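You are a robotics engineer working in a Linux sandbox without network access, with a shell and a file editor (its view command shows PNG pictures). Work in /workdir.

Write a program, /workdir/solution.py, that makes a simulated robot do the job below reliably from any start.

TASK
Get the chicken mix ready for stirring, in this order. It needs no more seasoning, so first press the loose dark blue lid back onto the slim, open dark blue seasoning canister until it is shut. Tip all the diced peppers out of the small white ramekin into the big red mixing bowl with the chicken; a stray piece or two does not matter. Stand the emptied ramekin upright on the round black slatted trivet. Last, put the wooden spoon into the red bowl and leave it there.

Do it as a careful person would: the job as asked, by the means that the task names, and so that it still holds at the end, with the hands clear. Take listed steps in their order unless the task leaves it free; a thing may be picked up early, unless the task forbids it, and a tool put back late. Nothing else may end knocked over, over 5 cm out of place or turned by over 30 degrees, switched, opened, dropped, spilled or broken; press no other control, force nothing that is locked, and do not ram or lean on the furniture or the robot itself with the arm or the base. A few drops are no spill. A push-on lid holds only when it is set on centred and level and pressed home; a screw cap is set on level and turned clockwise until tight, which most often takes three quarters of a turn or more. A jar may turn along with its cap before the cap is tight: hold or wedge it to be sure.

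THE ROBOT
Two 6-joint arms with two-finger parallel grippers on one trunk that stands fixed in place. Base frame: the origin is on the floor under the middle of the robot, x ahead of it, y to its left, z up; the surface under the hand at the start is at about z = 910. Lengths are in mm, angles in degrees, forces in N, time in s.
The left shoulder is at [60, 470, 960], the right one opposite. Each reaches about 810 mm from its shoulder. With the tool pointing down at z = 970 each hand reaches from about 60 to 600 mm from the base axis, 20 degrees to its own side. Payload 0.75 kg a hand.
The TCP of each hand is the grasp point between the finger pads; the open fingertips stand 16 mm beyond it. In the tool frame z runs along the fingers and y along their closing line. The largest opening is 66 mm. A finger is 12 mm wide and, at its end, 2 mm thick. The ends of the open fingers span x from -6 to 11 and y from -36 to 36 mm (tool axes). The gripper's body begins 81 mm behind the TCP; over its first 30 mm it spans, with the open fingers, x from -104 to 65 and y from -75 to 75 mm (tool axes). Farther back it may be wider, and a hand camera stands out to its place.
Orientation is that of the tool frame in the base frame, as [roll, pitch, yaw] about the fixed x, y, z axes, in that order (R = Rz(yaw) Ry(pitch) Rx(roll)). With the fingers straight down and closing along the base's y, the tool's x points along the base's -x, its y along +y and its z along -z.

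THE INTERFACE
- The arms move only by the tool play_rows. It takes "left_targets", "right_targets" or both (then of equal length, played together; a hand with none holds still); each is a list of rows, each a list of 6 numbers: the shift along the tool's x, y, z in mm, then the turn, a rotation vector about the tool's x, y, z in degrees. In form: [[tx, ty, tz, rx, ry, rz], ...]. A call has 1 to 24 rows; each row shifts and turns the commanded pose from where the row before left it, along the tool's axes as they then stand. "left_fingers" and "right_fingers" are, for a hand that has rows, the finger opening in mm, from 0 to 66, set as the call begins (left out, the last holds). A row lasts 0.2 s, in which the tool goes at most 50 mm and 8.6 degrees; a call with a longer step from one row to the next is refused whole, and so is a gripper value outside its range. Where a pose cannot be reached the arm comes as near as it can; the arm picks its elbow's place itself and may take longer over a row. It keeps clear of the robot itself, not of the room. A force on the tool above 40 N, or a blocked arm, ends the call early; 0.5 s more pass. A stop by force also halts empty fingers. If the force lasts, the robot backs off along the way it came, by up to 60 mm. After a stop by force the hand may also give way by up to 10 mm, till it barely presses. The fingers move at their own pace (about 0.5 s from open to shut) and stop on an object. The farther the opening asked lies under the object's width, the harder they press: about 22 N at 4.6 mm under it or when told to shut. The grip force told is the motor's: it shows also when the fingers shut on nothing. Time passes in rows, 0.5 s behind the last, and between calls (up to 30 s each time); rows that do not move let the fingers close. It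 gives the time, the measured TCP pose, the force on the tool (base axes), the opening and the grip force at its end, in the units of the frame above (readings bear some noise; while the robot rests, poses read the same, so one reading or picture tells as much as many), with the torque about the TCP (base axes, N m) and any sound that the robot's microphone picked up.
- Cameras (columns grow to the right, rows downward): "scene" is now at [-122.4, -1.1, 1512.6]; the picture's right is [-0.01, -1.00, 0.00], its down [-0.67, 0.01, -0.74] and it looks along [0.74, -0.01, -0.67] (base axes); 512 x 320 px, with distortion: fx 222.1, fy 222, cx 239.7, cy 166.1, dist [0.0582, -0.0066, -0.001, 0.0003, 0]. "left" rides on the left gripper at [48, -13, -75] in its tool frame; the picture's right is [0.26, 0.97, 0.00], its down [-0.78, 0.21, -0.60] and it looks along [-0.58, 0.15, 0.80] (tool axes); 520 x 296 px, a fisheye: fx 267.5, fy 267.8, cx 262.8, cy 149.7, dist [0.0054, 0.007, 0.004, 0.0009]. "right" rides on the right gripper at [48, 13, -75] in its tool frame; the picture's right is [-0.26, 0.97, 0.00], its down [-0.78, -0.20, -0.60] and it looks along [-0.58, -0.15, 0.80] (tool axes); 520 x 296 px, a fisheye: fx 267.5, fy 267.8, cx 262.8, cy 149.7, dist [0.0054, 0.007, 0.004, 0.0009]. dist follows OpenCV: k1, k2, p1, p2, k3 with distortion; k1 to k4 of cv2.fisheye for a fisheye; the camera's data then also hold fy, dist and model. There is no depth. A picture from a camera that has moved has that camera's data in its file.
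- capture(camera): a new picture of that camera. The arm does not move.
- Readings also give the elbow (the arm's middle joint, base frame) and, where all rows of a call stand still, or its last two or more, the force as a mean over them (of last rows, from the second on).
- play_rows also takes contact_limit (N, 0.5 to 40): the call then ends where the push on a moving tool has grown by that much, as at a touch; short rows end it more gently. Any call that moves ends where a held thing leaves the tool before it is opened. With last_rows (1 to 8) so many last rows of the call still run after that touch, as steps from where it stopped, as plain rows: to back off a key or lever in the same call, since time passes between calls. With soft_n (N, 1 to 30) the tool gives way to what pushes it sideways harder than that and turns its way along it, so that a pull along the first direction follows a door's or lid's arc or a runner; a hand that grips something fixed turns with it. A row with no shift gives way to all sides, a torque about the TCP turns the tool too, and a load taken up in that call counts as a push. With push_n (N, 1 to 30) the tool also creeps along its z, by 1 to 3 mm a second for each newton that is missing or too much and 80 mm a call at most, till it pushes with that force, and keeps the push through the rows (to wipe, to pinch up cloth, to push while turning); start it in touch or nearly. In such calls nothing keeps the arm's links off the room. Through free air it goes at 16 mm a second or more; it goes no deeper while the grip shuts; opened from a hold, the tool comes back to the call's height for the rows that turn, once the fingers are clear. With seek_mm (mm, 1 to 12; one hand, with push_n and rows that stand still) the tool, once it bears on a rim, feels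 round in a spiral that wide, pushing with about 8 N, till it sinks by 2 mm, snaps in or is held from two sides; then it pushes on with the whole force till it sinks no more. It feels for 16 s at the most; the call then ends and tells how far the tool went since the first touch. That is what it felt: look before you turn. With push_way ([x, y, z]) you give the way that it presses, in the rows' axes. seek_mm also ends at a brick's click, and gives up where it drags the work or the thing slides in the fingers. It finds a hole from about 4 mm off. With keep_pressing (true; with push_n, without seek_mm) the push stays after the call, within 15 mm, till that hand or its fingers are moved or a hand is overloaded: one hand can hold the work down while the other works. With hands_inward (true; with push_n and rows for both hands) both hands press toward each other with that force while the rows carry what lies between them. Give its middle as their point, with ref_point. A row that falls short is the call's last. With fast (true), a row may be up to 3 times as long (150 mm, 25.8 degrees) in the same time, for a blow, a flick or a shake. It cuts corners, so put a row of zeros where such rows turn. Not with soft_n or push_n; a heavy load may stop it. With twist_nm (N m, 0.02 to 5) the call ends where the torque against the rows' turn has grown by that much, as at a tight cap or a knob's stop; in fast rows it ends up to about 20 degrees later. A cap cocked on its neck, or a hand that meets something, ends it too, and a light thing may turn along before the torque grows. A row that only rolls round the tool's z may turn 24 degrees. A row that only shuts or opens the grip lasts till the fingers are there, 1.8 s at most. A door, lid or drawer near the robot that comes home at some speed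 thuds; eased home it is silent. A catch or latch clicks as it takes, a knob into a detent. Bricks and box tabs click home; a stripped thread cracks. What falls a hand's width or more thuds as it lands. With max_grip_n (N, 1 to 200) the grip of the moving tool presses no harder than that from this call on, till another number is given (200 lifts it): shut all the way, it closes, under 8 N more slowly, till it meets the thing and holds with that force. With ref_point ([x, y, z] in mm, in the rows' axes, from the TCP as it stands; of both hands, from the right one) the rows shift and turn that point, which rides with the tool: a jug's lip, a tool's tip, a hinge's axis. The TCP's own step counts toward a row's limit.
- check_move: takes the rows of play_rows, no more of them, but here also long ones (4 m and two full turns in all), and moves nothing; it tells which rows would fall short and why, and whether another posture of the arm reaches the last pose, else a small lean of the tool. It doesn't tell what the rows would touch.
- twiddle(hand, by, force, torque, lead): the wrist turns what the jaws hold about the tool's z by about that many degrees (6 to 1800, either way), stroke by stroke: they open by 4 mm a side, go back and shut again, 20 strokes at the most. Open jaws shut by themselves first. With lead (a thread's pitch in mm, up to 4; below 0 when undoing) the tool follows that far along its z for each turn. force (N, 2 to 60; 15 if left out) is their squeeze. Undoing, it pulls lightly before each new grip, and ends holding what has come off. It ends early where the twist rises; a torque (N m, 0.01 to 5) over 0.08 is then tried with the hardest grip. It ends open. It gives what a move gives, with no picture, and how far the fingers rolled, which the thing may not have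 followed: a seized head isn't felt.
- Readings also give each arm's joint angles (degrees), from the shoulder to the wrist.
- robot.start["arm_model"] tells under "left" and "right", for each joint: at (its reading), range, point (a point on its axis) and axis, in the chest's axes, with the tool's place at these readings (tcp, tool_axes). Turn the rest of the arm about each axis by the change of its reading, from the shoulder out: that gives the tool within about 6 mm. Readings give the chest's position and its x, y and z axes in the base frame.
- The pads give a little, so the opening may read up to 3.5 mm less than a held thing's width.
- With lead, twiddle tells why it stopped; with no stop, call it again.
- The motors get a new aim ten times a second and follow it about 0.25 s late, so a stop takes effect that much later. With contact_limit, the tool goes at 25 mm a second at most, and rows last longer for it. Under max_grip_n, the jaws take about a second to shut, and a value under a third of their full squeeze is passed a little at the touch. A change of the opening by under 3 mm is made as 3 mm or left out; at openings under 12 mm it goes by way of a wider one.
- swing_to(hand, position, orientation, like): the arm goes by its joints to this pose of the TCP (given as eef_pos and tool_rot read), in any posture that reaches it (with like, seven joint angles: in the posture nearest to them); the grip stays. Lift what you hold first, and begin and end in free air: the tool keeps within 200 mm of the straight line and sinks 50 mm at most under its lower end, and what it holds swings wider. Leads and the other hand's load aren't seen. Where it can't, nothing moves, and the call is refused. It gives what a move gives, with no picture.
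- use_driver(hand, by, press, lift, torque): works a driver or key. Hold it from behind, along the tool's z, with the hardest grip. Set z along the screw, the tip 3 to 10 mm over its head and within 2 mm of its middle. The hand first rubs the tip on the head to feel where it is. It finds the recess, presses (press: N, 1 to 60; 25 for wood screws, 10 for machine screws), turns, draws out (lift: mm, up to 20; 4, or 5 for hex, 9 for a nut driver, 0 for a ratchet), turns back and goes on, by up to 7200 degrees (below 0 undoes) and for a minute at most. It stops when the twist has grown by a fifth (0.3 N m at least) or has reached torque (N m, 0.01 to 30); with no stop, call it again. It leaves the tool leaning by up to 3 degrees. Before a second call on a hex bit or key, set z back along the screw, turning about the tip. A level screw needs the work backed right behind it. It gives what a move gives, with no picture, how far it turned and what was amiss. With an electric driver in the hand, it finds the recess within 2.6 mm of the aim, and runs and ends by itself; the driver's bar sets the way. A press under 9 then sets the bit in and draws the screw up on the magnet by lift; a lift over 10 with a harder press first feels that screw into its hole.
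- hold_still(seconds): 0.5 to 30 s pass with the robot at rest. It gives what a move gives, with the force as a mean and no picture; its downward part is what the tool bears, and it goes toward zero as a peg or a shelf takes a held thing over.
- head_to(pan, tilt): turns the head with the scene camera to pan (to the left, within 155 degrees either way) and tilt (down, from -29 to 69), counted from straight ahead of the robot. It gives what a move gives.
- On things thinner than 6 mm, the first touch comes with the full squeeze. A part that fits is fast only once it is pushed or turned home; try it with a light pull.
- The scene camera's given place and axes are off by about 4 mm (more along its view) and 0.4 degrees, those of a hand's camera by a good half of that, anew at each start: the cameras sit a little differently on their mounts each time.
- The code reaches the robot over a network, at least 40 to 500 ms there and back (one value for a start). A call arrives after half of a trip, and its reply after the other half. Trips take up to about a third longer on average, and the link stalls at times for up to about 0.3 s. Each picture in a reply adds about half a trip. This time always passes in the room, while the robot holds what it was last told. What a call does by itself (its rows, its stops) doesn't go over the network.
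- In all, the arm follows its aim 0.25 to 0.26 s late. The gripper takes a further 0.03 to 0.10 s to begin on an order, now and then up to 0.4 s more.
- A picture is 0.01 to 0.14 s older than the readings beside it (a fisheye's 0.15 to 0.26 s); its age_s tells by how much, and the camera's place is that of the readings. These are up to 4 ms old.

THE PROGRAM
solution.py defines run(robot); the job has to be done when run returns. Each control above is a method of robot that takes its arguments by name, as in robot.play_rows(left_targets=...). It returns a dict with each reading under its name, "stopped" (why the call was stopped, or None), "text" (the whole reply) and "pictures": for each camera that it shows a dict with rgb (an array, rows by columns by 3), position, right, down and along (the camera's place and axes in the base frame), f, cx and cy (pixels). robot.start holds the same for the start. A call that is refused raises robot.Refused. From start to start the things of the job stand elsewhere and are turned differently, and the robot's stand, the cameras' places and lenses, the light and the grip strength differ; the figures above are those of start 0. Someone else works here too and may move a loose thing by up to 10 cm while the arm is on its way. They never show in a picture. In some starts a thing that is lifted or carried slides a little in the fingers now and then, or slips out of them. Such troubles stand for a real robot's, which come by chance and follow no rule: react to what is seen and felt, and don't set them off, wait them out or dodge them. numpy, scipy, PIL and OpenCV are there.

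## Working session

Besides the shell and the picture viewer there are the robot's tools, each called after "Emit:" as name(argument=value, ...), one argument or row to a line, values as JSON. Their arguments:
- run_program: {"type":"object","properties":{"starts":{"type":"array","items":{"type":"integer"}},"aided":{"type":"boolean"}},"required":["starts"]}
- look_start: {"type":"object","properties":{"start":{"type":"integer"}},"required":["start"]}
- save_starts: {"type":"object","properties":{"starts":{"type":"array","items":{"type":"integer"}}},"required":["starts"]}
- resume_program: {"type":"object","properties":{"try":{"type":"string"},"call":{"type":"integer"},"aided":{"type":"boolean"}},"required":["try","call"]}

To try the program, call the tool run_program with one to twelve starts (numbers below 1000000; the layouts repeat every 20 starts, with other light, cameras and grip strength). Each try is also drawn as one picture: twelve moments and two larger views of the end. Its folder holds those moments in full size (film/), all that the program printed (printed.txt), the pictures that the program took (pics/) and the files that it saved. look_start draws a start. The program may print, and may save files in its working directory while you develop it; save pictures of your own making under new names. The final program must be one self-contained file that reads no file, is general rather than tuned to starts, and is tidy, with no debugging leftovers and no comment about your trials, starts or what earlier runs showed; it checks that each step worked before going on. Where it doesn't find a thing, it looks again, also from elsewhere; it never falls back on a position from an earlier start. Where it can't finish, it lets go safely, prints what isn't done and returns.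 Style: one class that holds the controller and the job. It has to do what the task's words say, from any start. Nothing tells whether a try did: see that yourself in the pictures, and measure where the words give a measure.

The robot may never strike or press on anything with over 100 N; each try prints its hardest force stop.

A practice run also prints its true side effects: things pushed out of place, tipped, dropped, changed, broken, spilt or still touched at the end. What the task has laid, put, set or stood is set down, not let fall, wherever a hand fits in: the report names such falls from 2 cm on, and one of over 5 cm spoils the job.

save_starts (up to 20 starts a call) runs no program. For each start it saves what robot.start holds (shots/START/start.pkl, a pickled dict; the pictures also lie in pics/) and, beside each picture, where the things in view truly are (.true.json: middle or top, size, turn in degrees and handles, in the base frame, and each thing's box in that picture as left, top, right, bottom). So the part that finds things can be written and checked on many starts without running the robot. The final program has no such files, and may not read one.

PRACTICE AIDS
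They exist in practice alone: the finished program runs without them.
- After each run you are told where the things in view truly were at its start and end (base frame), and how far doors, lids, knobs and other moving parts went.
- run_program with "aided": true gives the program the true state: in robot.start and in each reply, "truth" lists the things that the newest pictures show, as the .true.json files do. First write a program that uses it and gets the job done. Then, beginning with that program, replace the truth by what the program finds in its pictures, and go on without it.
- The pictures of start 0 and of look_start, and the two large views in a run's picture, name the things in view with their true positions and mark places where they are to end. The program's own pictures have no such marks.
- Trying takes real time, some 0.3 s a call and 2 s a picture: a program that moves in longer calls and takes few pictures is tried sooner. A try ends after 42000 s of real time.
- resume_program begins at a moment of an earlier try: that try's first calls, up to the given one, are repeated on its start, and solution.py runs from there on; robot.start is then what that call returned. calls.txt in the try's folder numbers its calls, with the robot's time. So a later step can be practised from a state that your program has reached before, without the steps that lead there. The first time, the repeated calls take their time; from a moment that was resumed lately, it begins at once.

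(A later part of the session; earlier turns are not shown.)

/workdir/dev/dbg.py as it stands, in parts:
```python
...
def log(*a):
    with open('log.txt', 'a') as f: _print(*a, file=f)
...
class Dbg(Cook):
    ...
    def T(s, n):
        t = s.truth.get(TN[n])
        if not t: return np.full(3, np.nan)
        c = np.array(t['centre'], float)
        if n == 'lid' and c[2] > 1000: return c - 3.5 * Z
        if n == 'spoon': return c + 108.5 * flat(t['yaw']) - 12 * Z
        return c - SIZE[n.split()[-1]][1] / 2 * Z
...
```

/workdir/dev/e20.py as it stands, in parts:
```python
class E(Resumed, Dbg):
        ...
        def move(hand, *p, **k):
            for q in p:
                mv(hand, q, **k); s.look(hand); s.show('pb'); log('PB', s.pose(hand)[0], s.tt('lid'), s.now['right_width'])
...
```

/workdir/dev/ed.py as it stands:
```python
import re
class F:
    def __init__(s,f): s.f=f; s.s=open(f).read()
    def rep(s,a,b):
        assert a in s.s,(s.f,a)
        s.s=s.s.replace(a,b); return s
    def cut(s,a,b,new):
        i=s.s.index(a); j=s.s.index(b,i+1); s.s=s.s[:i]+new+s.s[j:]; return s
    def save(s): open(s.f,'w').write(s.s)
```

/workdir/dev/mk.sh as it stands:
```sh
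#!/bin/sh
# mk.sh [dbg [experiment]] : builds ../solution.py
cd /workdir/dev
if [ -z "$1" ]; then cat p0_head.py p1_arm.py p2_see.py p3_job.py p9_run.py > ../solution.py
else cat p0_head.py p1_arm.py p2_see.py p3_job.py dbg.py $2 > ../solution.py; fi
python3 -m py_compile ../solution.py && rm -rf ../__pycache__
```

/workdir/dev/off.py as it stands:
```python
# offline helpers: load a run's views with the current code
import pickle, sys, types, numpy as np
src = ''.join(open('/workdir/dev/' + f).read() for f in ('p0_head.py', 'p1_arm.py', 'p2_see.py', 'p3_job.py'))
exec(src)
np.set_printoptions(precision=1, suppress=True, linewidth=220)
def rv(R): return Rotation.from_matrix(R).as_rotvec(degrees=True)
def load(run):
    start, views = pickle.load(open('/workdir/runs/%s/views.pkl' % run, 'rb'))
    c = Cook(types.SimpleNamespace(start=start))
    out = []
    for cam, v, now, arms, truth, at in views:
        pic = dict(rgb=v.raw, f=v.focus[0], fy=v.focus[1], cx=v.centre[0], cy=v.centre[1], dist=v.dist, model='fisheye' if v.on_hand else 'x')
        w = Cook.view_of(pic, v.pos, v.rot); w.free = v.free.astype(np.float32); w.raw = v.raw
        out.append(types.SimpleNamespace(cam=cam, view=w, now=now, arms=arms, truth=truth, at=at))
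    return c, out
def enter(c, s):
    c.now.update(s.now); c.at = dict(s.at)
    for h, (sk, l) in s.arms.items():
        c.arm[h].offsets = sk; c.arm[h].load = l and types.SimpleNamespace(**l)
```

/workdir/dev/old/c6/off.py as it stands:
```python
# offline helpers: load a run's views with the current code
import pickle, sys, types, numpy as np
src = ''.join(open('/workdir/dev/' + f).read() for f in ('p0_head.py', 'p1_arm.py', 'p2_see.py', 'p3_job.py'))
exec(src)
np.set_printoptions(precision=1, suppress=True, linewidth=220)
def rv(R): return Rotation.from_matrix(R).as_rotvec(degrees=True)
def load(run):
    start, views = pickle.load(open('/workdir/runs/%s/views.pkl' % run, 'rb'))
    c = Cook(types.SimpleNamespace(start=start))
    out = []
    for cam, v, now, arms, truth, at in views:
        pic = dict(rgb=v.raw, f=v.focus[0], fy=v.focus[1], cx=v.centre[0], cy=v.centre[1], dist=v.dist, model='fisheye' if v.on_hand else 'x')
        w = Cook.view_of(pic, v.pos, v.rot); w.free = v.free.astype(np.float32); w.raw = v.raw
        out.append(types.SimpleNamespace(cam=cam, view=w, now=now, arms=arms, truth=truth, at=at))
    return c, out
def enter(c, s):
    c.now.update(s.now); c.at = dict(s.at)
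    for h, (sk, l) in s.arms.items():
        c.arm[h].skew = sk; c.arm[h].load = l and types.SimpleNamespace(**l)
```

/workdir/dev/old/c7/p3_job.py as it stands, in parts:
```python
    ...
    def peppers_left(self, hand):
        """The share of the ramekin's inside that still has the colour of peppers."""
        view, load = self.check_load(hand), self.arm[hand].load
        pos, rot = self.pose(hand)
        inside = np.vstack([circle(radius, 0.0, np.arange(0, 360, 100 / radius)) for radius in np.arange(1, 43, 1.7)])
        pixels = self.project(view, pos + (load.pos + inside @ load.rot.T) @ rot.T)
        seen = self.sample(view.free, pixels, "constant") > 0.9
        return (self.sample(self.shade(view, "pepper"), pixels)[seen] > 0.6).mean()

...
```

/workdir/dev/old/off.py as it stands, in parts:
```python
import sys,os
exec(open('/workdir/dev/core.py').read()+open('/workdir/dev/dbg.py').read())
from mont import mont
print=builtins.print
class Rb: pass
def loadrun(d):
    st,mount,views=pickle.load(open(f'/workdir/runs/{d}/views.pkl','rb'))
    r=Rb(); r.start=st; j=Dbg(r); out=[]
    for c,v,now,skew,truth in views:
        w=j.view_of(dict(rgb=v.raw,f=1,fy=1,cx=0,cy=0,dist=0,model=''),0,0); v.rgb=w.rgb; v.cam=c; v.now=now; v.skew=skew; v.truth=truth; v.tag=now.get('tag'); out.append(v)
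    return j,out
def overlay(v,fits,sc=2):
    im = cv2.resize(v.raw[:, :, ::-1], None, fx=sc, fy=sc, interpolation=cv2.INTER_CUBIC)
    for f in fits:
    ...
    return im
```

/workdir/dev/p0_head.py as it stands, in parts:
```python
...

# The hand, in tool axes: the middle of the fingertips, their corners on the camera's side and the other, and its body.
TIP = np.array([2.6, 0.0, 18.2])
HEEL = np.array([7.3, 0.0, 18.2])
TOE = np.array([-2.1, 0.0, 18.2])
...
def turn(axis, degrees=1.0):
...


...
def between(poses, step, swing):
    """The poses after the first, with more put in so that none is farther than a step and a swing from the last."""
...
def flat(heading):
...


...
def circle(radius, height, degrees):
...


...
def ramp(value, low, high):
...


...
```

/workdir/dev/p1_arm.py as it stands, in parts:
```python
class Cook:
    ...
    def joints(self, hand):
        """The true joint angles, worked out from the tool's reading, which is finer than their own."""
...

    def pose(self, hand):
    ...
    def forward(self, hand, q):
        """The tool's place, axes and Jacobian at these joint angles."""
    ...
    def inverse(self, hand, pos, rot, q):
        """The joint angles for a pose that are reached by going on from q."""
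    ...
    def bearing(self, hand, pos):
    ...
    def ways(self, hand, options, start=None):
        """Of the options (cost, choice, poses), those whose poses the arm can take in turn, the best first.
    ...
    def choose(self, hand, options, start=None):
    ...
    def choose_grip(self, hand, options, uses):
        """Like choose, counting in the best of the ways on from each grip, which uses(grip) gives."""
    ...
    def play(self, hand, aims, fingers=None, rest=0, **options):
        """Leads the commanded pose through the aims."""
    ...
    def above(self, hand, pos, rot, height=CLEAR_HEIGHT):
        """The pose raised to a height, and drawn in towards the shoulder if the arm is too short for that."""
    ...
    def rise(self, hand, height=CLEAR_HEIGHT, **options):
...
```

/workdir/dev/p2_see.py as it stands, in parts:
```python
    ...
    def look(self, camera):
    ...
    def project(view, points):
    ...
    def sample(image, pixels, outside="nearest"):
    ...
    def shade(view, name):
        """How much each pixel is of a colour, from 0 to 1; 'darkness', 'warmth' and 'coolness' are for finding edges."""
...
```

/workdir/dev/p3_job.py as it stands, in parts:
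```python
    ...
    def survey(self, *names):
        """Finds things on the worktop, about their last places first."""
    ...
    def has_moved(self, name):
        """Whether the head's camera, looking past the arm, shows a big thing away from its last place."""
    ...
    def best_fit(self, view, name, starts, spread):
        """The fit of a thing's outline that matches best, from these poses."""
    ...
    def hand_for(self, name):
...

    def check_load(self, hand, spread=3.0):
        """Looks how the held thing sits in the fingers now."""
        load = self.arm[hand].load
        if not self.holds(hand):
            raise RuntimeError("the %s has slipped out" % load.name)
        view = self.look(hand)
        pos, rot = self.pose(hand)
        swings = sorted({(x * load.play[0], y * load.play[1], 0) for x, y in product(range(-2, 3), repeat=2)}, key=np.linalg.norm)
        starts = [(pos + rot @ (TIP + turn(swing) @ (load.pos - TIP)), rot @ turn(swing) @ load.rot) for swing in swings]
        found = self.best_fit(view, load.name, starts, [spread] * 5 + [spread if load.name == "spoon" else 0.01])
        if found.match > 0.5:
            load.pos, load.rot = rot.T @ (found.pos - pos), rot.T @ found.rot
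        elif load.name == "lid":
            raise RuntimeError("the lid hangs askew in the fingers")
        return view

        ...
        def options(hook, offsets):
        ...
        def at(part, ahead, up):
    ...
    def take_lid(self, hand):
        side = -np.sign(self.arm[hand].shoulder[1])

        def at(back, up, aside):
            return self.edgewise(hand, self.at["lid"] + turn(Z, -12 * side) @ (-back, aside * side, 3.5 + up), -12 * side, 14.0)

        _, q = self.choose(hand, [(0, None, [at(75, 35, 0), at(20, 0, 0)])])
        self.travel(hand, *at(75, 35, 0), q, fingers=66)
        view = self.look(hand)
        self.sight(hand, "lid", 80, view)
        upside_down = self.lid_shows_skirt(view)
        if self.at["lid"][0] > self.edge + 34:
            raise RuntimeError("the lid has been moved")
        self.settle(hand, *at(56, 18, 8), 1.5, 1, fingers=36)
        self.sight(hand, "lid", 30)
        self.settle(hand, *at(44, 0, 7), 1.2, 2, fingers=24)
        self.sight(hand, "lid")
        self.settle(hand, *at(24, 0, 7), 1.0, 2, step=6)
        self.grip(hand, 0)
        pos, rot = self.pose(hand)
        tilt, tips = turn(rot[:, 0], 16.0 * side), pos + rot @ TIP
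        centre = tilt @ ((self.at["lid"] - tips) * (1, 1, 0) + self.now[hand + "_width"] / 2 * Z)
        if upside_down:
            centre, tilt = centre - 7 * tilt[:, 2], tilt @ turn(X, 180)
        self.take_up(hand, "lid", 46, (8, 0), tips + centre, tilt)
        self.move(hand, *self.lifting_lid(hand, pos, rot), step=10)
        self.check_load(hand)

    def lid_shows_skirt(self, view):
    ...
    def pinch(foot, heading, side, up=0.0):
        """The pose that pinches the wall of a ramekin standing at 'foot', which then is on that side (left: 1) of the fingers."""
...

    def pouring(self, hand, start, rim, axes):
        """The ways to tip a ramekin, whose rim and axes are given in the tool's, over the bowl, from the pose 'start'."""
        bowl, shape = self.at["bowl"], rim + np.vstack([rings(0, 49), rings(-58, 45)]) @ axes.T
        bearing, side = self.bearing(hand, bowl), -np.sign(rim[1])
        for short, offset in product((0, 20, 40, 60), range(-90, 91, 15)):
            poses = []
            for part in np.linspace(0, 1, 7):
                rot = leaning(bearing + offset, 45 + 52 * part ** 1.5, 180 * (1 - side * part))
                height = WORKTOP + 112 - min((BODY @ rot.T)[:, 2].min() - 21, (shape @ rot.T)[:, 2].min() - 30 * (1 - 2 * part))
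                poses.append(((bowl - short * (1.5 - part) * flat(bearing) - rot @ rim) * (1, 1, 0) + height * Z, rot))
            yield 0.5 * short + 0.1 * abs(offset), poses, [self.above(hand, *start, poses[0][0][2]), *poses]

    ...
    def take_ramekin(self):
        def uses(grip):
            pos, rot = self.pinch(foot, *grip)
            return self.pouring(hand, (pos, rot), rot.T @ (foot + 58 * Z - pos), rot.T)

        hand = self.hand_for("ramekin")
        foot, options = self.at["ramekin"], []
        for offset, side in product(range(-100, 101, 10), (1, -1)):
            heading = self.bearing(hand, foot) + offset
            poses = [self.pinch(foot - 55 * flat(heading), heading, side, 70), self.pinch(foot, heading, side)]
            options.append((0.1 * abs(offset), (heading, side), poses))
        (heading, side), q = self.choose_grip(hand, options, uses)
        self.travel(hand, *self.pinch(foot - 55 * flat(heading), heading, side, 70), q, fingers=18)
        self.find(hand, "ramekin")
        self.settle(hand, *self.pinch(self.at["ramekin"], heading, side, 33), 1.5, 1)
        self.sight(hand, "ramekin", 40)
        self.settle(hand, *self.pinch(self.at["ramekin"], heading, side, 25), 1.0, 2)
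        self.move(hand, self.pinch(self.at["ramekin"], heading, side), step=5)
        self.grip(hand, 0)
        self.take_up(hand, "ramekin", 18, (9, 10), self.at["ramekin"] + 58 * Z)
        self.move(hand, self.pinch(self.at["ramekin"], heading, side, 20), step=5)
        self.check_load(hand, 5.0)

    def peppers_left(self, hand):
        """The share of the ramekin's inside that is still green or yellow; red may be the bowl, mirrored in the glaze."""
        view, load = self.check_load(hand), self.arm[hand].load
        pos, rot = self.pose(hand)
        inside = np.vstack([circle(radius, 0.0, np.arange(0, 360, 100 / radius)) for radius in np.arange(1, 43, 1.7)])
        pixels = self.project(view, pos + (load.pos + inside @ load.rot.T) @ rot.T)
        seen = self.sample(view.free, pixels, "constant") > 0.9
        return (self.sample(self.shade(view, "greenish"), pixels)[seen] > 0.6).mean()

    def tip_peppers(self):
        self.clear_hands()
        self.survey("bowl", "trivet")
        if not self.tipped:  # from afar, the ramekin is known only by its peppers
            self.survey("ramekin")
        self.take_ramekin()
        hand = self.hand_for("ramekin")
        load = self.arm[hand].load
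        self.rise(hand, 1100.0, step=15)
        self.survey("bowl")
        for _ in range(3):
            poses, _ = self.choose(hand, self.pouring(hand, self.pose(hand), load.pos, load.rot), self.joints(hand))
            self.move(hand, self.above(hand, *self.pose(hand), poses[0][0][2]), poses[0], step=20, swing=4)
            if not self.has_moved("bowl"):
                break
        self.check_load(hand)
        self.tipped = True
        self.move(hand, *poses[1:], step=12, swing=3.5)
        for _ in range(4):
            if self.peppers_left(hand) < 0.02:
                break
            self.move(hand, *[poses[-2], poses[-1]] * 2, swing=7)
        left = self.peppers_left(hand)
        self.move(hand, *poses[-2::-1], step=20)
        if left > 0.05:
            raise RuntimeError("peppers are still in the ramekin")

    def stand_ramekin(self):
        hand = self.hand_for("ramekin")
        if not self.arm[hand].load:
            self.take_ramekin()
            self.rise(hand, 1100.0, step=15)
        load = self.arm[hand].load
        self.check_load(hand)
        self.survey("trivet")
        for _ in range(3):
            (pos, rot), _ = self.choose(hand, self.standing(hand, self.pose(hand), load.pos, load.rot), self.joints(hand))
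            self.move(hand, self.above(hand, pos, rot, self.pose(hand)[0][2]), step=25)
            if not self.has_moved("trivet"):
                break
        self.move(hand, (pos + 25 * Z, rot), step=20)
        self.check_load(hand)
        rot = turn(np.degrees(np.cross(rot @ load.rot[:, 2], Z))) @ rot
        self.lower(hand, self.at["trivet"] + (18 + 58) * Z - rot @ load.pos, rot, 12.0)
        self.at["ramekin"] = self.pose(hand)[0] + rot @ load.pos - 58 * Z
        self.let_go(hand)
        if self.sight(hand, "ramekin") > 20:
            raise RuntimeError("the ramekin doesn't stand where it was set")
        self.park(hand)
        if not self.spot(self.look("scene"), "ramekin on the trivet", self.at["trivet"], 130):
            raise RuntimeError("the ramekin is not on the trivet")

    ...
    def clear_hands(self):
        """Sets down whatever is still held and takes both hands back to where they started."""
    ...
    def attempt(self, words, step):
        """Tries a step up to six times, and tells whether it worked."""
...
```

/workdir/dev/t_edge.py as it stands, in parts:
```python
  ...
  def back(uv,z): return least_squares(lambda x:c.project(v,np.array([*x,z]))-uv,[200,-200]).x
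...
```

View /workdir/dev/m.png

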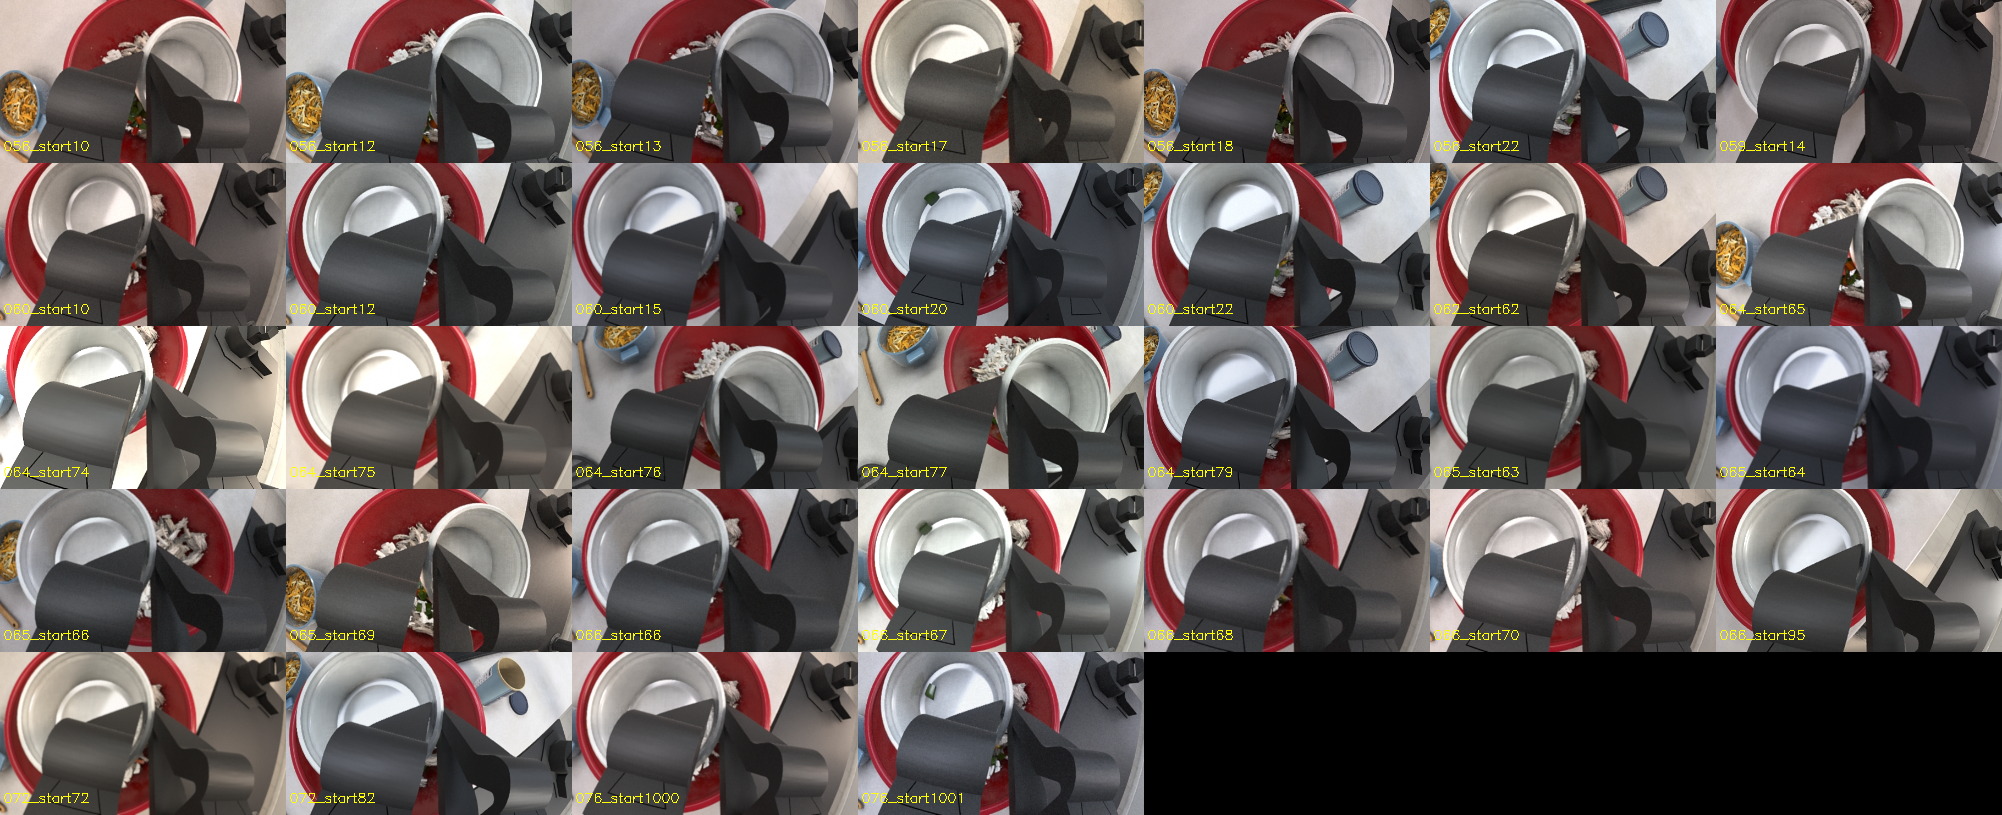

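```bash
cd /workdir; python3 - <<'EOF'
import re, glob, numpy as np
for name in ('ramekin','spoon'):
    M=[]
    for f in sorted(glob.glob('runs/0[5-9]*/log.txt')):
        if f<'runs/056': continue
        for l in open(f):
            m=re.match(r' load v(\d+) %s .* match ([\d.]+)/(\d+).*\] tilt (\d+) yaw'%name,l)
            if m and (name=='spoon' or int(m.group(4))<90): M.append((float(m.group(2)),f[5:-8],m.group(1),m.group(4)))
    M.sort(); print(name,len(M),M[:8])
EOF
cd dev; cat > t_sw.py <<'EOF'
exec(open('off.py').read())
import json, cv2, time
c,V=load('076_start1001'); s=V[49]; enter(c,s); base=dict(vars(c.arm['left'].load))
for n in (126,131,149,154,182,184,189,217,224):
    if n in (182,184,189): continue
    P='/workdir/runs/073_start1001/pics/%d_left'%n
    pic=json.load(open(P+'.json')); pic['rgb']=cv2.imread(P+'.png')[:,:,::-1]
    c.now['left_width']=6.0; c.call=lambda name,**a:{'pictures':{'left':pic}}
    view=c.look('left'); pos,rot=c.pose('left'); load=types.SimpleNamespace(**base)
    for ry in (2,4):
        t=time.time()
        swings=sorted({(x*9,y*10,0) for x,y in product(range(-2,3),range(-ry,ry+1))},key=np.linalg.norm)
        starts=[(pos+rot@(TIP+turn(sw)@(load.pos-TIP)),rot@turn(sw)@load.rot) for sw in swings]
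        f=c.best_fit(view,'ramekin',starts,[3]*5+[.01]); R=rot.T@f.rot
        inside=np.vstack([circle(radius,0.0,np.arange(0,360,100/radius)) for radius in np.arange(1,43,1.7)])
        px=c.project(view,f.pos+inside@f.rot.T); seen=c.sample(view.free,px,'constant')>0.9
        print(n,ry,'match %.2f'%f.match,rot.T@(f.pos-pos),'alpha %.0f side %.0f'%(np.degrees(np.arctan2(R[0,2],-R[2,2])),57*R[1,2]),'left %.3f'%(c.sample(c.shade(view,'pepper'),px)[seen]>0.6).mean(),'%.1fs'%(time.time()-t))
EOF
python3 t_sw.py; grep -n greenish p*.py; cat t_plan.py | head -50
```

```text
ramekin 166 [(0.61, '065_start69', '34', '11'), (0.72, '064_start74', '35', '9'), (0.78, '056_start19', '32', '7'), (0.83, '064_start74', '38', '2'), (0.9, '060_start10', '24', '7'), (0.91, '064_start76', '34', '4'), (0.91, '064_start76', '37', '1'), (0.92, '076_start1001', '52', '17')]
spoon 113 [(0.19, '065_start69', '46', '3'), (0.23, '066_start95', '53', '3'), (0.26, '066_start95', '65', '21'), (0.27, '060_start18', '42', '6'), (0.32, '066_start95', '62', '2'), (0.35, '065_start63', '52', '3'), (0.35, '066_start66', '56', '1'), (0.35, '066_start95', '61', '2')]
126 2 match 1.00 [  1.  -43.8   1.7] alpha 43 side -6 left 0.475 0.0s
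126 4 match 1.00 [  1.  -43.8   1.7] alpha 43 side -6 left 0.475 0.0s
131 2 match 1.00 [  0.9 -43.9   2.3] alpha 43 side -6 left 0.457 0.0s
131 4 match 1.00 [  0.9 -43.9   2.3] alpha 43 side -6 left 0.457 0.0s
149 2 match 0.55 [ -1.6 -46.9  15. ] alpha 48 side -15 left 0.192 0.7s
149 4 match 0.56 [ -3.3 -45.4   9.1] alpha 14 side -11 left 0.145 1.3s
154 2 match 0.64 [ -1.8 -46.7  10.4] alpha 22 side -14 left 0.081 0.7s
154 4 match 0.64 [ -1.8 -46.7  10.4] alpha 22 side -14 left 0.081 1.3s
217 2 match 1.00 [  4.3 -43.9  -1.2] alpha 43 side -1 left 0.046 0.0s
217 4 match 1.00 [  4.3 -43.9  -1.2] alpha 43 side -1 left 0.046 0.0s
224 2 match 1.00 [  4.2 -44.   -1.4] alpha 42 side -1 left 0.044 0.0s
224 4 match 1.00 [  4.2 -44.   -1.4] alpha 42 side -1 left 0.044 0.0s
p2_see.py:77:                greenish=ramp(g - b, 0.2, 0.5),
p3_job.py:526:        return (self.sample(self.shade(view, "greenish"), pixels)[seen] > 0.6).mean()
exec(open('off.py').read())
import time
c,V=load('056_start22'); enter(c,V[0])
base=dict(canister=(400,-280),lid=(340,-380),ramekin=(360,190),bowl=(400,-50),trivet=(340,360),spoon=(537,-453))
def walk(hand,q,poses):
    m=180
    for p in between([c.forward(hand,q)[:2],*poses],40,10): q=c.inverse(hand,*p,q); m=min(m,q[2])
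    return q,round(m)
for d in ((0,0),(0,100),(0,50),(0,-50),(100,100),(50,0),(50,-50),(100,0),(100,-100),(0,-100),(-50,0),(50,100)):
    c.at={k:np.array([v[0]+d[0],v[1]+d[1],910.]) for k,v in base.items()}; c.axes["spoon"]=turn(Z,-89); c.edge=220+d[0]
    t=time.time(); hand='left'; foot=c.at['ramekin']; options=[]; c.arm[hand].load=None
    for offset, side in product(range(-100, 101, 10), (1, -1)):
        heading = c.bearing(hand, foot) + offset
        options.append((0.1 * abs(offset), (heading, side), [c.pinch(foot-55*flat(heading), heading, side, 70), c.pinch(foot, heading, side)]))
    def uses(g):
        pos, rot = c.pinch(foot, *g); return c.pouring(hand, (pos, rot), rot.T @ (foot + 58 * Z - pos), rot.T)
    try:
        g,q=c.choose_grip(hand,options,uses); pos,rot=c.pinch(foot,*g); q=c.inverse(hand,pos,rot,q)
        cost,poses,_=next(c.ways(hand,uses(g),q)); rim=rot.T @ (foot + 58 * Z - pos)
        q2,m=walk(hand,q,[c.above(hand,pos,rot,1100),*poses])
        print(d,'pour off',round(g[0]-c.bearing(hand,foot)),g[1],q.round(),'cost %.0f'%cost,'min q3',m,'short %.0f'%np.hypot(*(poses[3][0]+poses[3][1]@rim-c.at['bowl'])[:2]),q2.round(),'%.1fs'%(time.time()-t))
    except RuntimeError as e: print(d,e)
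    t=time.time(); hand='right'
    options = [(0.2 * (grip[0] - 88) + 0.2 * abs(grip[2]) + 0.8 * abs(grip[3]), grip, [c.spoon_grip(*grip, up) for up in (60, 0)])
                   for grip in product((88, 125), (0, 180), range(-30, 46, 15), range(-24, 25, 8))]
    def uses(g):
        pos, rot = c.spoon_grip(*g); return c.laying(hand, (pos, rot), rot.T @ (c.at["spoon"] + 10 * Z - pos), rot.T @ c.axes["spoon"])
    try:
        g,q=c.choose_grip(hand,options,uses); pos,rot=c.spoon_grip(*g); q,m0=walk(hand,q,[(pos,rot)])
        cost,W,_=next(c.ways(hand,uses(g),q)); w=W[2]; sp=w[1]@rot.T@c.axes['spoon']; q2,m=walk(hand,q,W)
        print('    spoon',g,q.round(),'q3',m0,m,'cost %.0f'%cost,'lay',(w[0]-c.at['bowl']).round(),'yaw %.0f roll %.0f'%(heading_of(sp[:,0]),np.degrees(np.arcsin(sp[2,1]/.94))),q2.round(),'drawn',(W[1][0]-w[0]).round(),'%.1fs'%(time.time()-t))
    except RuntimeError as e: print('    ',e)
```

```bash
cd /workdir/dev; cat > t_sw.py <<'EOF'
exec(open('off.py').read())
import json, cv2, time
c,V=load('076_start1001'); s=V[49]; enter(c,s); base=dict(vars(c.arm['left'].load))
ims=[]
for n in (149,154):
    P='/workdir/runs/073_start1001/pics/%d_left'%n
    pic=json.load(open(P+'.json')); pic['rgb']=cv2.imread(P+'.png')[:,:,::-1]
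    c.now['left_width']=5.0; c.call=lambda name,**a:{'pictures':{'left':pic}}
    view=c.look('left'); pos,rot=c.pose('left'); load=types.SimpleNamespace(**base)
    for ry,sp in ((2,3),(4,6),(4,12)):
        t=time.time()
        swings=sorted({(x*9,y*10,0) for x,y in product(range(-2,3),range(-ry,ry+1))},key=np.linalg.norm)
        starts=[(pos+rot@(TIP+turn(sw)@(load.pos-TIP)),rot@turn(sw)@load.rot) for sw in swings]
        f=c.best_fit(view,'ramekin',starts,[sp]*5+[.01]); R=rot.T@f.rot
        print(n,ry,sp,'match %.2f'%f.match,rot.T@(f.pos-pos),'alpha %.0f side %.0f'%(np.degrees(np.arctan2(R[0,2],-R[2,2])),57*R[1,2]),'%.1fs'%(time.time()-t))
        im=cv2.resize(pic['rgb'][:,:,::-1],None,fx=2,fy=2,interpolation=cv2.INTER_CUBIC)[:400,:700].copy()
        for r,h,col in ((44.2,0,(0,255,0)),(49,-1,(255,255,0)),(36,-52,(0,0,255))):
            for a in c.project(view,f.pos+circle(r,h,np.arange(0,360,4.))@f.rot.T): cv2.circle(im,tuple(int(round(k*2+.5)) for k in a),1,col,-1)
        ims.append(im)
cv2.imwrite('m.png',np.vstack([np.hstack(ims[:3]),np.hstack(ims[3:])]))
EOF
python3 t_sw.py
```

```text
149 2 3 match 0.55 [  0.8 -47.9  14. ] alpha 53 side -14 0.7s
149 4 6 match 0.78 [ -1.3 -45.4   3.5] alpha 12 side -9 1.2s
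149 4 12 match 0.75 [ -0.6 -46.3   4.6] alpha 14 side -9 1.2s
154 2 3 match 0.64 [ -1.8 -46.7  10.4] alpha 22 side -14 0.7s
154 4 6 match 0.75 [ -3.3 -45.    4.3] alpha 12 side -9 1.3s
154 4 12 match 0.78 [ -2.9 -44.7   1.5] alpha 12 side -12 1.3s
```

View /workdir/dev/m.png

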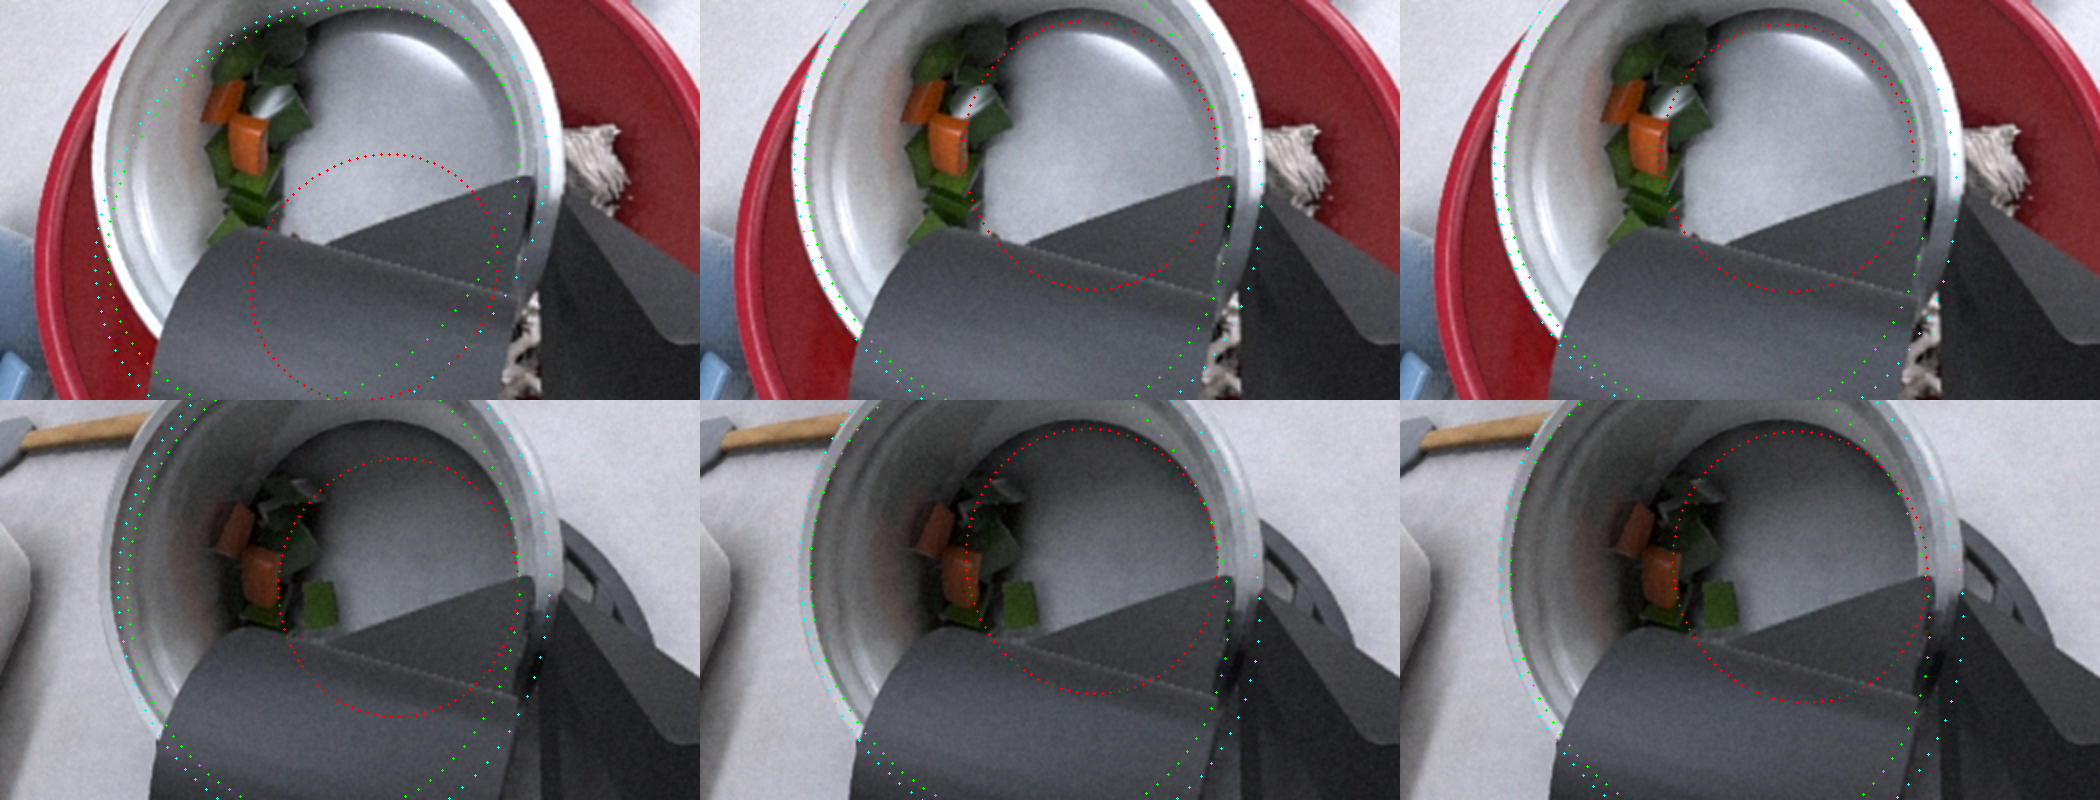

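```bash
cd /workdir/dev; python3 - <<'EOF'
from ed import *
F('p2_see.py').rep('''                greenish=ramp(g - b, 0.2, 0.5),
''','').save()
F('p0_head.py').rep('''# The hand, in tool axes: the middle of the fingertips, their corners on the camera's side and the other, and its body.
TIP = np.array([2.6, 0.0, 18.2])
''','''# The hand, in tool axes: the point about which a pinched thing swings, the middle of the fingertips,
# their corners on the camera's side and the other, and its body.
PINCH = np.array([2.6, 0.0, 8.0])
TIP = np.array([2.6, 0.0, 18.2])
''').save()
f=F('p3_job.py')
f.rep('''    def check_load(self, hand, spread=3.0):''','''    def check_load(self, hand):''')
f.rep('''        swings = sorted({(x * load.play[0], y * load.play[1], 0) for x, y in product(range(-2, 3), repeat=2)}, key=np.linalg.norm)
        starts = [(pos + rot @ (TIP + turn(swing) @ (load.pos - TIP)), rot @ turn(swing) @ load.rot) for swing in swings]
''','''        swings = sorted({(x * load.play[0], y * load.play[1], 0) for x, y in product(range(-2, 3), range(-4, 5))}, key=np.linalg.norm)
        starts = [(pos + rot @ (PINCH + turn(swing) @ (load.pos - PINCH)), rot @ turn(swing) @ load.rot) for swing in swings]
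        spread = 5.0 if load.name == "ramekin" else 3.0
''')
f.rep('''        self.check_load(hand, 5.0)
''','''        self.check_load(hand)
''')
f.rep('''    def pouring(self, hand, start, rim, axes):
        """The ways to tip a ramekin, whose rim and axes are given in the tool's, over the bowl, from the pose 'start'."""
''','''    def pouring(self, hand, start, rim, axes, lean=97.0):
        """The ways from the pose 'start' to tip a ramekin over the bowl, up to that lean; its rim and axes are given in the tool's."""
''')
f.rep('45 + 52 * part ** 1.5','45 + (lean - 45) * part ** 1.5')
f.rep('''"""The share of the ramekin's inside that is still green or yellow; red may be the bowl, mirrored in the glaze."""''','''"""The share of the upright ramekin's inside that is coloured; one piece makes about 0.01."""''')
f.rep('''self.shade(view, "greenish")''','''self.shade(view, "pepper")''')
a=f.s.index('    def tip_peppers(self):'); b=f.s.index('    def stand_ramekin(self):')
f.s=f.s[:a]+'''    def pour(self, hand, lean):
        """Rolls the ramekin over above the bowl, and back."""
        load = self.arm[hand].load
        for _ in range(3):
            poses, _ = self.choose(hand, self.pouring(hand, self.pose(hand), load.pos, load.rot, lean), self.joints(hand))
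            self.move(hand, self.above(hand, *self.pose(hand), poses[0][0][2]), poses[0], step=20, swing=4)
            if not self.has_moved("bowl"):
                break
        self.check_load(hand)
        self.tipped = True
        self.move(hand, *poses[1:], step=12, swing=3.5, rest=6)
        self.move(hand, *poses[-2::-1], step=20)

    def tip_peppers(self):
        self.clear_hands()
        self.survey("bowl", "trivet")
        if not self.tipped:  # from afar, the ramekin is known only by its peppers
            self.survey("ramekin")
        self.take_ramekin()
        hand = self.hand_for("ramekin")
        self.rise(hand, 1100.0, step=15)
        self.survey("bowl")
        for lean, allowed in ((97, 0.003), (120, 0.003), (130, 0.02)):  # a ramekin that has swung in the fingers needs more lean
            self.pour(hand, lean)
            if self.peppers_left(hand) < allowed:
                return
        raise RuntimeError("peppers are still in the ramekin")

'''+f.s[b:]
f.save()
EOF
cat > t_deep.py <<'EOF'
exec(open('off.py').read())
import time
c,V=load('056_start22'); enter(c,V[0])
base=dict(canister=(400,-280),lid=(340,-380),ramekin=(360,190),bowl=(400,-50),trivet=(340,360),spoon=(537,-453))
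def walk(hand,q,poses):
    for p in between([c.forward(hand,q)[:2],*poses],40,10): q=c.inverse(hand,*p,q)
    return q
for d in ((0,0),(0,100),(0,50),(0,-50),(100,100),(50,0),(50,-50),(100,0),(100,-100),(0,-100),(-50,0),(50,100)):
    c.at={k:np.array([v[0]+d[0],v[1]+d[1],910.]) for k,v in base.items()}; c.edge=220+d[0]
    hand='left'; foot=c.at['ramekin']; options=[]; c.arm[hand].load=None
    for offset, side in product(range(-100, 101, 10), (1, -1)):
        heading = c.bearing(hand, foot) + offset
        options.append((0.1 * abs(offset), (heading, side), [c.pinch(foot-55*flat(heading), heading, side, 70), c.pinch(foot, heading, side)]))
    def uses(g):
        pos, rot = c.pinch(foot, *g); return c.pouring(hand, (pos, rot), rot.T @ (foot + 58 * Z - pos), rot.T)
    try: g,q=c.choose_grip(hand,options,uses)
    except RuntimeError as e: print(d,e); continue
    pos,rot=c.pinch(foot,*g); q=c.inverse(hand,pos,rot,q); rim=rot.T @ (foot + 58 * Z - pos); axes=rot.T; start=(pos,rot)
    c.arm[hand].load=types.SimpleNamespace(name='ramekin'); line=str(d)+' side %d'%g[1]
    for lean in (97,120,130):
        try:
            cost,poses,_=next(c.ways(hand,c.pouring(hand,start,rim,axes,lean),q))
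            q=walk(hand,q,[c.above(hand,*start,1100),poses[0]]); start=poses[0]; qe=walk(hand,q,poses)
            line+=' | %d cost %.0f rimz %.0f short %.0f q%s'%(lean,cost,(poses[-1][0]+poses[-1][1]@rim)[2],np.hypot(*(poses[3][0]+poses[3][1]@rim-c.at['bowl'])[:2]),qe.round().astype(int)[3:])
        except StopIteration: line+=' | %d NONE'%lean
    print(line)
EOF
python3 t_deep.py
```

```text
(0, 0) side 1 | 97 cost 13 rimz 1111 short 20 q[-45 -41  41] | 120 cost 12 rimz 1164 short 20 q[-26 -60  27] | 130 cost 12 rimz 1190 short 20 q[-21 -68  25]
(0, 100) side 1 | 97 cost 2 rimz 1111 short 0 q[-155   42  159] | 120 cost 2 rimz 1164 short 0 q[-166   66  166] | 130 cost 2 rimz 1190 short 0 q[-169   75  168]
(0, 50) side -1 | 97 cost 12 rimz 1111 short 20 q[ 155   40 -158] | 120 cost 9 rimz 1164 short 0 q[ 165   63 -166] | 130 cost 7 rimz 1190 short 0 q[ 168   72 -167]
(0, -50) side 1 | 97 cost 32 rimz 1111 short 60 q[-46 -38  43] | 120 cost 29 rimz 1164 short 40 q[-27 -56  29] | 130 cost 27 rimz 1190 short 40 q[-21 -63  26]
(100, 100) side 1 | 97 cost 12 rimz 1111 short 20 q[-44 -42  40] | 120 cost 8 rimz 1164 short 0 q[-26 -61  27] | 130 cost 6 rimz 1190 short 0 q[-21 -68  25]
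(50, 0) side -1 | 97 cost 25 rimz 1111 short 40 q[ 46 -39 -42] | 120 cost 22 rimz 1164 short 40 q[ 26 -58 -28] | 130 cost 22 rimz 1190 short 40 q[ 21 -65 -26]
(50, -50) side -1 | 97 cost 52 rimz 1111 short 60 q[ 49 -36 -46] | 120 cost 39 rimz 1164 short 60 q[ 27 -54 -30] | 130 cost 37 rimz 1190 short 60 q[ 21 -60 -27]
(100, 0) side -1 | 97 cost 41 rimz 1111 short 60 q[ 48 -37 -45] | 120 cost 33 rimz 1164 short 60 q[ 27 -55 -29] | 130 cost 32 rimz 1190 short 60 q[ 21 -62 -27]
(100, -100) the left hand has no grip that would serve
(0, -100) side 1 | 97 cost 82 rimz 1111 short 60 q[-51 -34  49] | 120 cost 60 rimz 1164 short 60 q[-28 -51  31] | 130 cost 56 rimz 1190 short 60 q[-22 -57  28]
(-50, 0) side -1 | 97 cost 15 rimz 1111 short 20 q[ 154   39 -157] | 120 cost 13 rimz 1164 short 20 q[ 165   63 -165] | 130 cost 12 rimz 1190 short 20 q[ 168   71 -167]
(50, 100) side -1 | 97 cost 8 rimz 1111 short 0 q[ 155   40 -158] | 120 cost 4 rimz 1164 short 0 q[ 165   64 -166] | 130 cost 3 rimz 1190 short 0 q[ 168   72 -167]
```

```bash
cd /workdir/dev; cat > e21.py <<'EOF'
class E(Dbg):
    def pour(s, hand, lean):
        log('POUR', lean); super().pour(hand, 74 if lean == 97 else lean)
    def run(s):
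        s.survey('canister')
        s.attempt('tip', s.tip_peppers) and s.attempt('stand', s.stand_ramekin)
        s.clear_hands()
EXP = E
EOF
./mk.sh dbg e21.py
```

```text
(no output)
```

Emit:
run_program(
  starts=[1001,10,17,22,74],
  aided=true,
)

```text
start 1001: the program ran to its end; ended at 293 s after 163 calls; force stops 0; side effects: none; picture: runs/082_start1001/film.png
truly, at the start (base frame, mm): seasoning canister middle [400.0, -280.0, 965.0], turned -90.0 degrees; ramekin middle [360.0, 190.0, 939.0], turned -90.0 degrees; mixing bowl middle [400.0, -50.0, 966.0], turned -90.0 degrees; trivet middle [340.0, 360.0, 919.0], turned -90.0 degrees; wooden spoon middle [537.0, -345.0, 922.0], turned -89.0 degrees; canister lid middle [340.0, -380.0, 914.0], turned -90.0 degrees; spoon rest middle [537.0, -335.0, 917.0], turned -89.0 degrees; top worktop unit drawer middle [458.0, 370.0, 780.0], slid to 0.0 (shut 0.0, open 475.0); chip bowl middle [580.0, -750.0, 953.0], turned -90.0 degrees
truly, at the end (base frame, mm): seasoning canister middle [400.0, -280.0, 965.0], turned -90.0 degrees; ramekin middle [338.0, 361.0, 957.0], turned -170.0 degrees; mixing bowl middle [400.0, -48.0, 966.0], turned -90.0 degrees; trivet middle [340.0, 360.0, 919.0], turned -90.0 degrees; wooden spoon middle [537.0, -345.0, 922.0], turned -89.0 degrees; canister lid middle [340.0, -380.0, 914.0], turned -90.0 degrees; spoon rest middle [537.0, -335.0, 917.0], turned -89.0 degrees; top worktop unit drawer middle [458.0, 370.0, 780.0], slid to 0.0 (shut 0.0, open 475.0); chip bowl middle [580.0, -750.0, 953.0], turned -90.0 degrees
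truly, parts that move: top worktop unit drawer slides from 0 (shut) to 475 (open) mm: 0 at the start, 0 to 0 on the way, 0 at the end; second worktop unit drawer slides from 0 (shut) to 475 (open) mm: 0 at the start, 0 to 0 on the way, 0 at the end
could not tip: peppers are still in the ramekin
could not tip: the ramekin is not where it was
could not tip: stopped in row 5 (left hand): the held thing left the tool; the commanded pose is now the measured one

start 10: the program ran to its end; ended at 118 s after 75 calls; force stops 0; side effects: none; picture: runs/082_start10/film.png
truly, at the start (base frame, mm): seasoning canister middle [400.0, -280.0, 965.0], turned -90.0 degrees; ramekin middle [360.0, 190.0, 939.0], turned -90.0 degrees; mixing bowl middle [400.0, -50.0, 966.0], turned -90.0 degrees; trivet middle [340.0, 360.0, 919.0], turned -90.0 degrees; wooden spoon middle [537.0, -345.0, 922.0], turned -89.0 degrees; canister lid middle [340.0, -380.0, 914.0], turned -90.0 degrees; spoon rest middle [537.0, -335.0, 917.0], turned -89.0 degrees; top worktop unit drawer middle [458.0, 370.0, 780.0], slid to 0.0 (shut 0.0, open 475.0)
truly, at the end (base frame, mm): seasoning canister middle [400.0, -280.0, 965.0], turned -90.0 degrees; ramekin middle [345.0, 358.0, 957.0], turned -98.0 degrees; mixing bowl middle [400.0, -50.0, 966.0], turned -90.0 degrees; trivet middle [340.0, 360.0, 919.0], turned -90.0 degrees; wooden spoon middle [537.0, -345.0, 922.0], turned -89.0 degrees; canister lid middle [340.0, -380.0, 914.0], turned -90.0 degrees; spoon rest middle [537.0, -335.0, 917.0], turned -89.0 degrees; top worktop unit drawer middle [458.0, 370.0, 780.0], slid to 0.0 (shut 0.0, open 475.0)
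truly, parts that move: top worktop unit drawer slides from 0 (shut) to 475 (open) mm: 0 at the start, 0 to 0 on the way, 0 at the end; second worktop unit drawer slides from 0 (shut) to 475 (open) mm: 0 at the start, 0 to 0 on the way, 0 at the end

start 17: the program ran to its end; ended at 115 s after 75 calls; force stops 0; side effects: none; picture: runs/082_start17/film.png
truly, at the start (base frame, mm): seasoning canister middle [450.0, -330.0, 965.0], turned -90.0 degrees; ramekin middle [410.0, 140.0, 939.0], turned -90.0 degrees; mixing bowl middle [450.0, -100.0, 966.0], turned -90.0 degrees; trivet middle [390.0, 310.0, 919.0], turned -90.0 degrees; wooden spoon middle [587.0, -395.0, 922.0], turned -89.0 degrees; canister lid middle [390.0, -430.0, 914.0], turned -90.0 degrees; spoon rest middle [587.0, -385.0, 917.0], turned -89.0 degrees
truly, at the end (base frame, mm): seasoning canister middle [450.0, -330.0, 965.0], turned -90.0 degrees; ramekin middle [392.0, 303.0, 957.0], turned -59.0 degrees; mixing bowl middle [450.0, -100.0, 966.0], turned -90.0 degrees; trivet middle [390.0, 310.0, 919.0], turned -90.0 degrees; wooden spoon middle [587.0, -395.0, 922.0], turned -89.0 degrees; canister lid middle [390.0, -430.0, 914.0], turned -90.0 degrees; spoon rest middle [587.0, -385.0, 917.0], turned -89.0 degrees
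truly, parts that move: top worktop unit drawer slides from 0 (shut) to 475 (open) mm: 0 at the start, 0 to 0 on the way, 0 at the end; second worktop unit drawer slides from 0 (shut) to 475 (open) mm: 0 at the start, 0 to 0 on the way, 0 at the end

start 22: the program ran to its end; ended at 129 s after 75 calls; force stops 0; side effects: none; picture: runs/082_start22/film.png
truly, at the start (base frame, mm): seasoning canister middle [400.0, -180.0, 965.0], turned -90.0 degrees; ramekin middle [360.0, 290.0, 939.0], turned -90.0 degrees; mixing bowl middle [400.0, 50.0, 966.0], turned -90.0 degrees; trivet middle [340.0, 460.0, 919.0], turned -90.0 degrees; wooden spoon middle [537.0, -245.0, 922.0], turned -89.0 degrees; canister lid middle [340.0, -280.0, 914.0], turned -90.0 degrees; chip bowl middle [580.0, -650.0, 953.0], turned -90.0 degrees; top worktop unit drawer middle [458.0, 470.0, 780.0], slid to 0.0 (shut 0.0, open 475.0); spoon rest middle [537.0, -235.0, 917.0], turned -89.0 degrees
truly, at the end (base frame, mm): seasoning canister middle [400.0, -180.0, 965.0], turned -90.0 degrees; ramekin middle [344.0, 462.0, 957.0], turned -61.0 degrees; mixing bowl middle [400.0, 50.0, 966.0], turned -90.0 degrees; trivet middle [340.0, 460.0, 919.0], turned -90.0 degrees; wooden spoon middle [537.0, -245.0, 922.0], turned -89.0 degrees; canister lid middle [340.0, -280.0, 914.0], turned -90.0 degrees; chip bowl middle [580.0, -650.0, 953.0], turned -90.0 degrees; top worktop unit drawer middle [458.0, 470.0, 780.0], slid to 0.0 (shut 0.0, open 475.0); spoon rest middle [537.0, -235.0, 917.0], turned -89.0 degrees
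truly, parts that move: top worktop unit drawer slides from 0 (shut) to 475 (open) mm: 0 at the start, 0 to 0 on the way, 0 at the end; second worktop unit drawer slides from 0 (shut) to 475 (open) mm: 0 at the start, 0 to 0 on the way, 0 at the end

start 74: the program ran to its end; ended at 127 s after 77 calls; force stops 0; side effects: none; picture: runs/082_start74/film.png
truly, at the start (base frame, mm): seasoning canister middle [400.0, -330.0, 965.0], turned -90.0 degrees; ramekin middle [360.0, 140.0, 939.0], turned -90.0 degrees; mixing bowl middle [400.0, -100.0, 966.0], turned -90.0 degrees; trivet middle [340.0, 310.0, 919.0], turned -90.0 degrees; wooden spoon middle [537.0, -395.0, 922.0], turned -89.0 degrees; canister lid middle [340.0, -430.0, 914.0], turned -90.0 degrees; spoon rest middle [537.0, -385.0, 917.0], turned -89.0 degrees; top worktop unit drawer middle [458.0, 320.0, 780.0], slid to 0.0 (shut 0.0, open 475.0)
truly, at the end (base frame, mm): seasoning canister middle [400.0, -330.0, 965.0], turned -90.0 degrees; ramekin middle [343.0, 308.0, 957.0], turned -99.0 degrees; mixing bowl middle [400.0, -100.0, 966.0], turned -90.0 degrees; trivet middle [340.0, 310.0, 919.0], turned -90.0 degrees; wooden spoon middle [537.0, -395.0, 922.0], turned -89.0 degrees; canister lid middle [340.0, -430.0, 914.0], turned -90.0 degrees; spoon rest middle [537.0, -385.0, 917.0], turned -89.0 degrees; top worktop unit drawer middle [458.0, 320.0, 780.0], slid to 0.0 (shut 0.0, open 475.0)
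truly, parts that move: top worktop unit drawer slides from 0 (shut) to 475 (open) mm: 0 at the start, 0 to 0 on the way, 0 at the end; second worktop unit drawer slides from 0 (shut) to 475 (open) mm: 0 at the start, 0 to 0 on the way, 0 at the end
```

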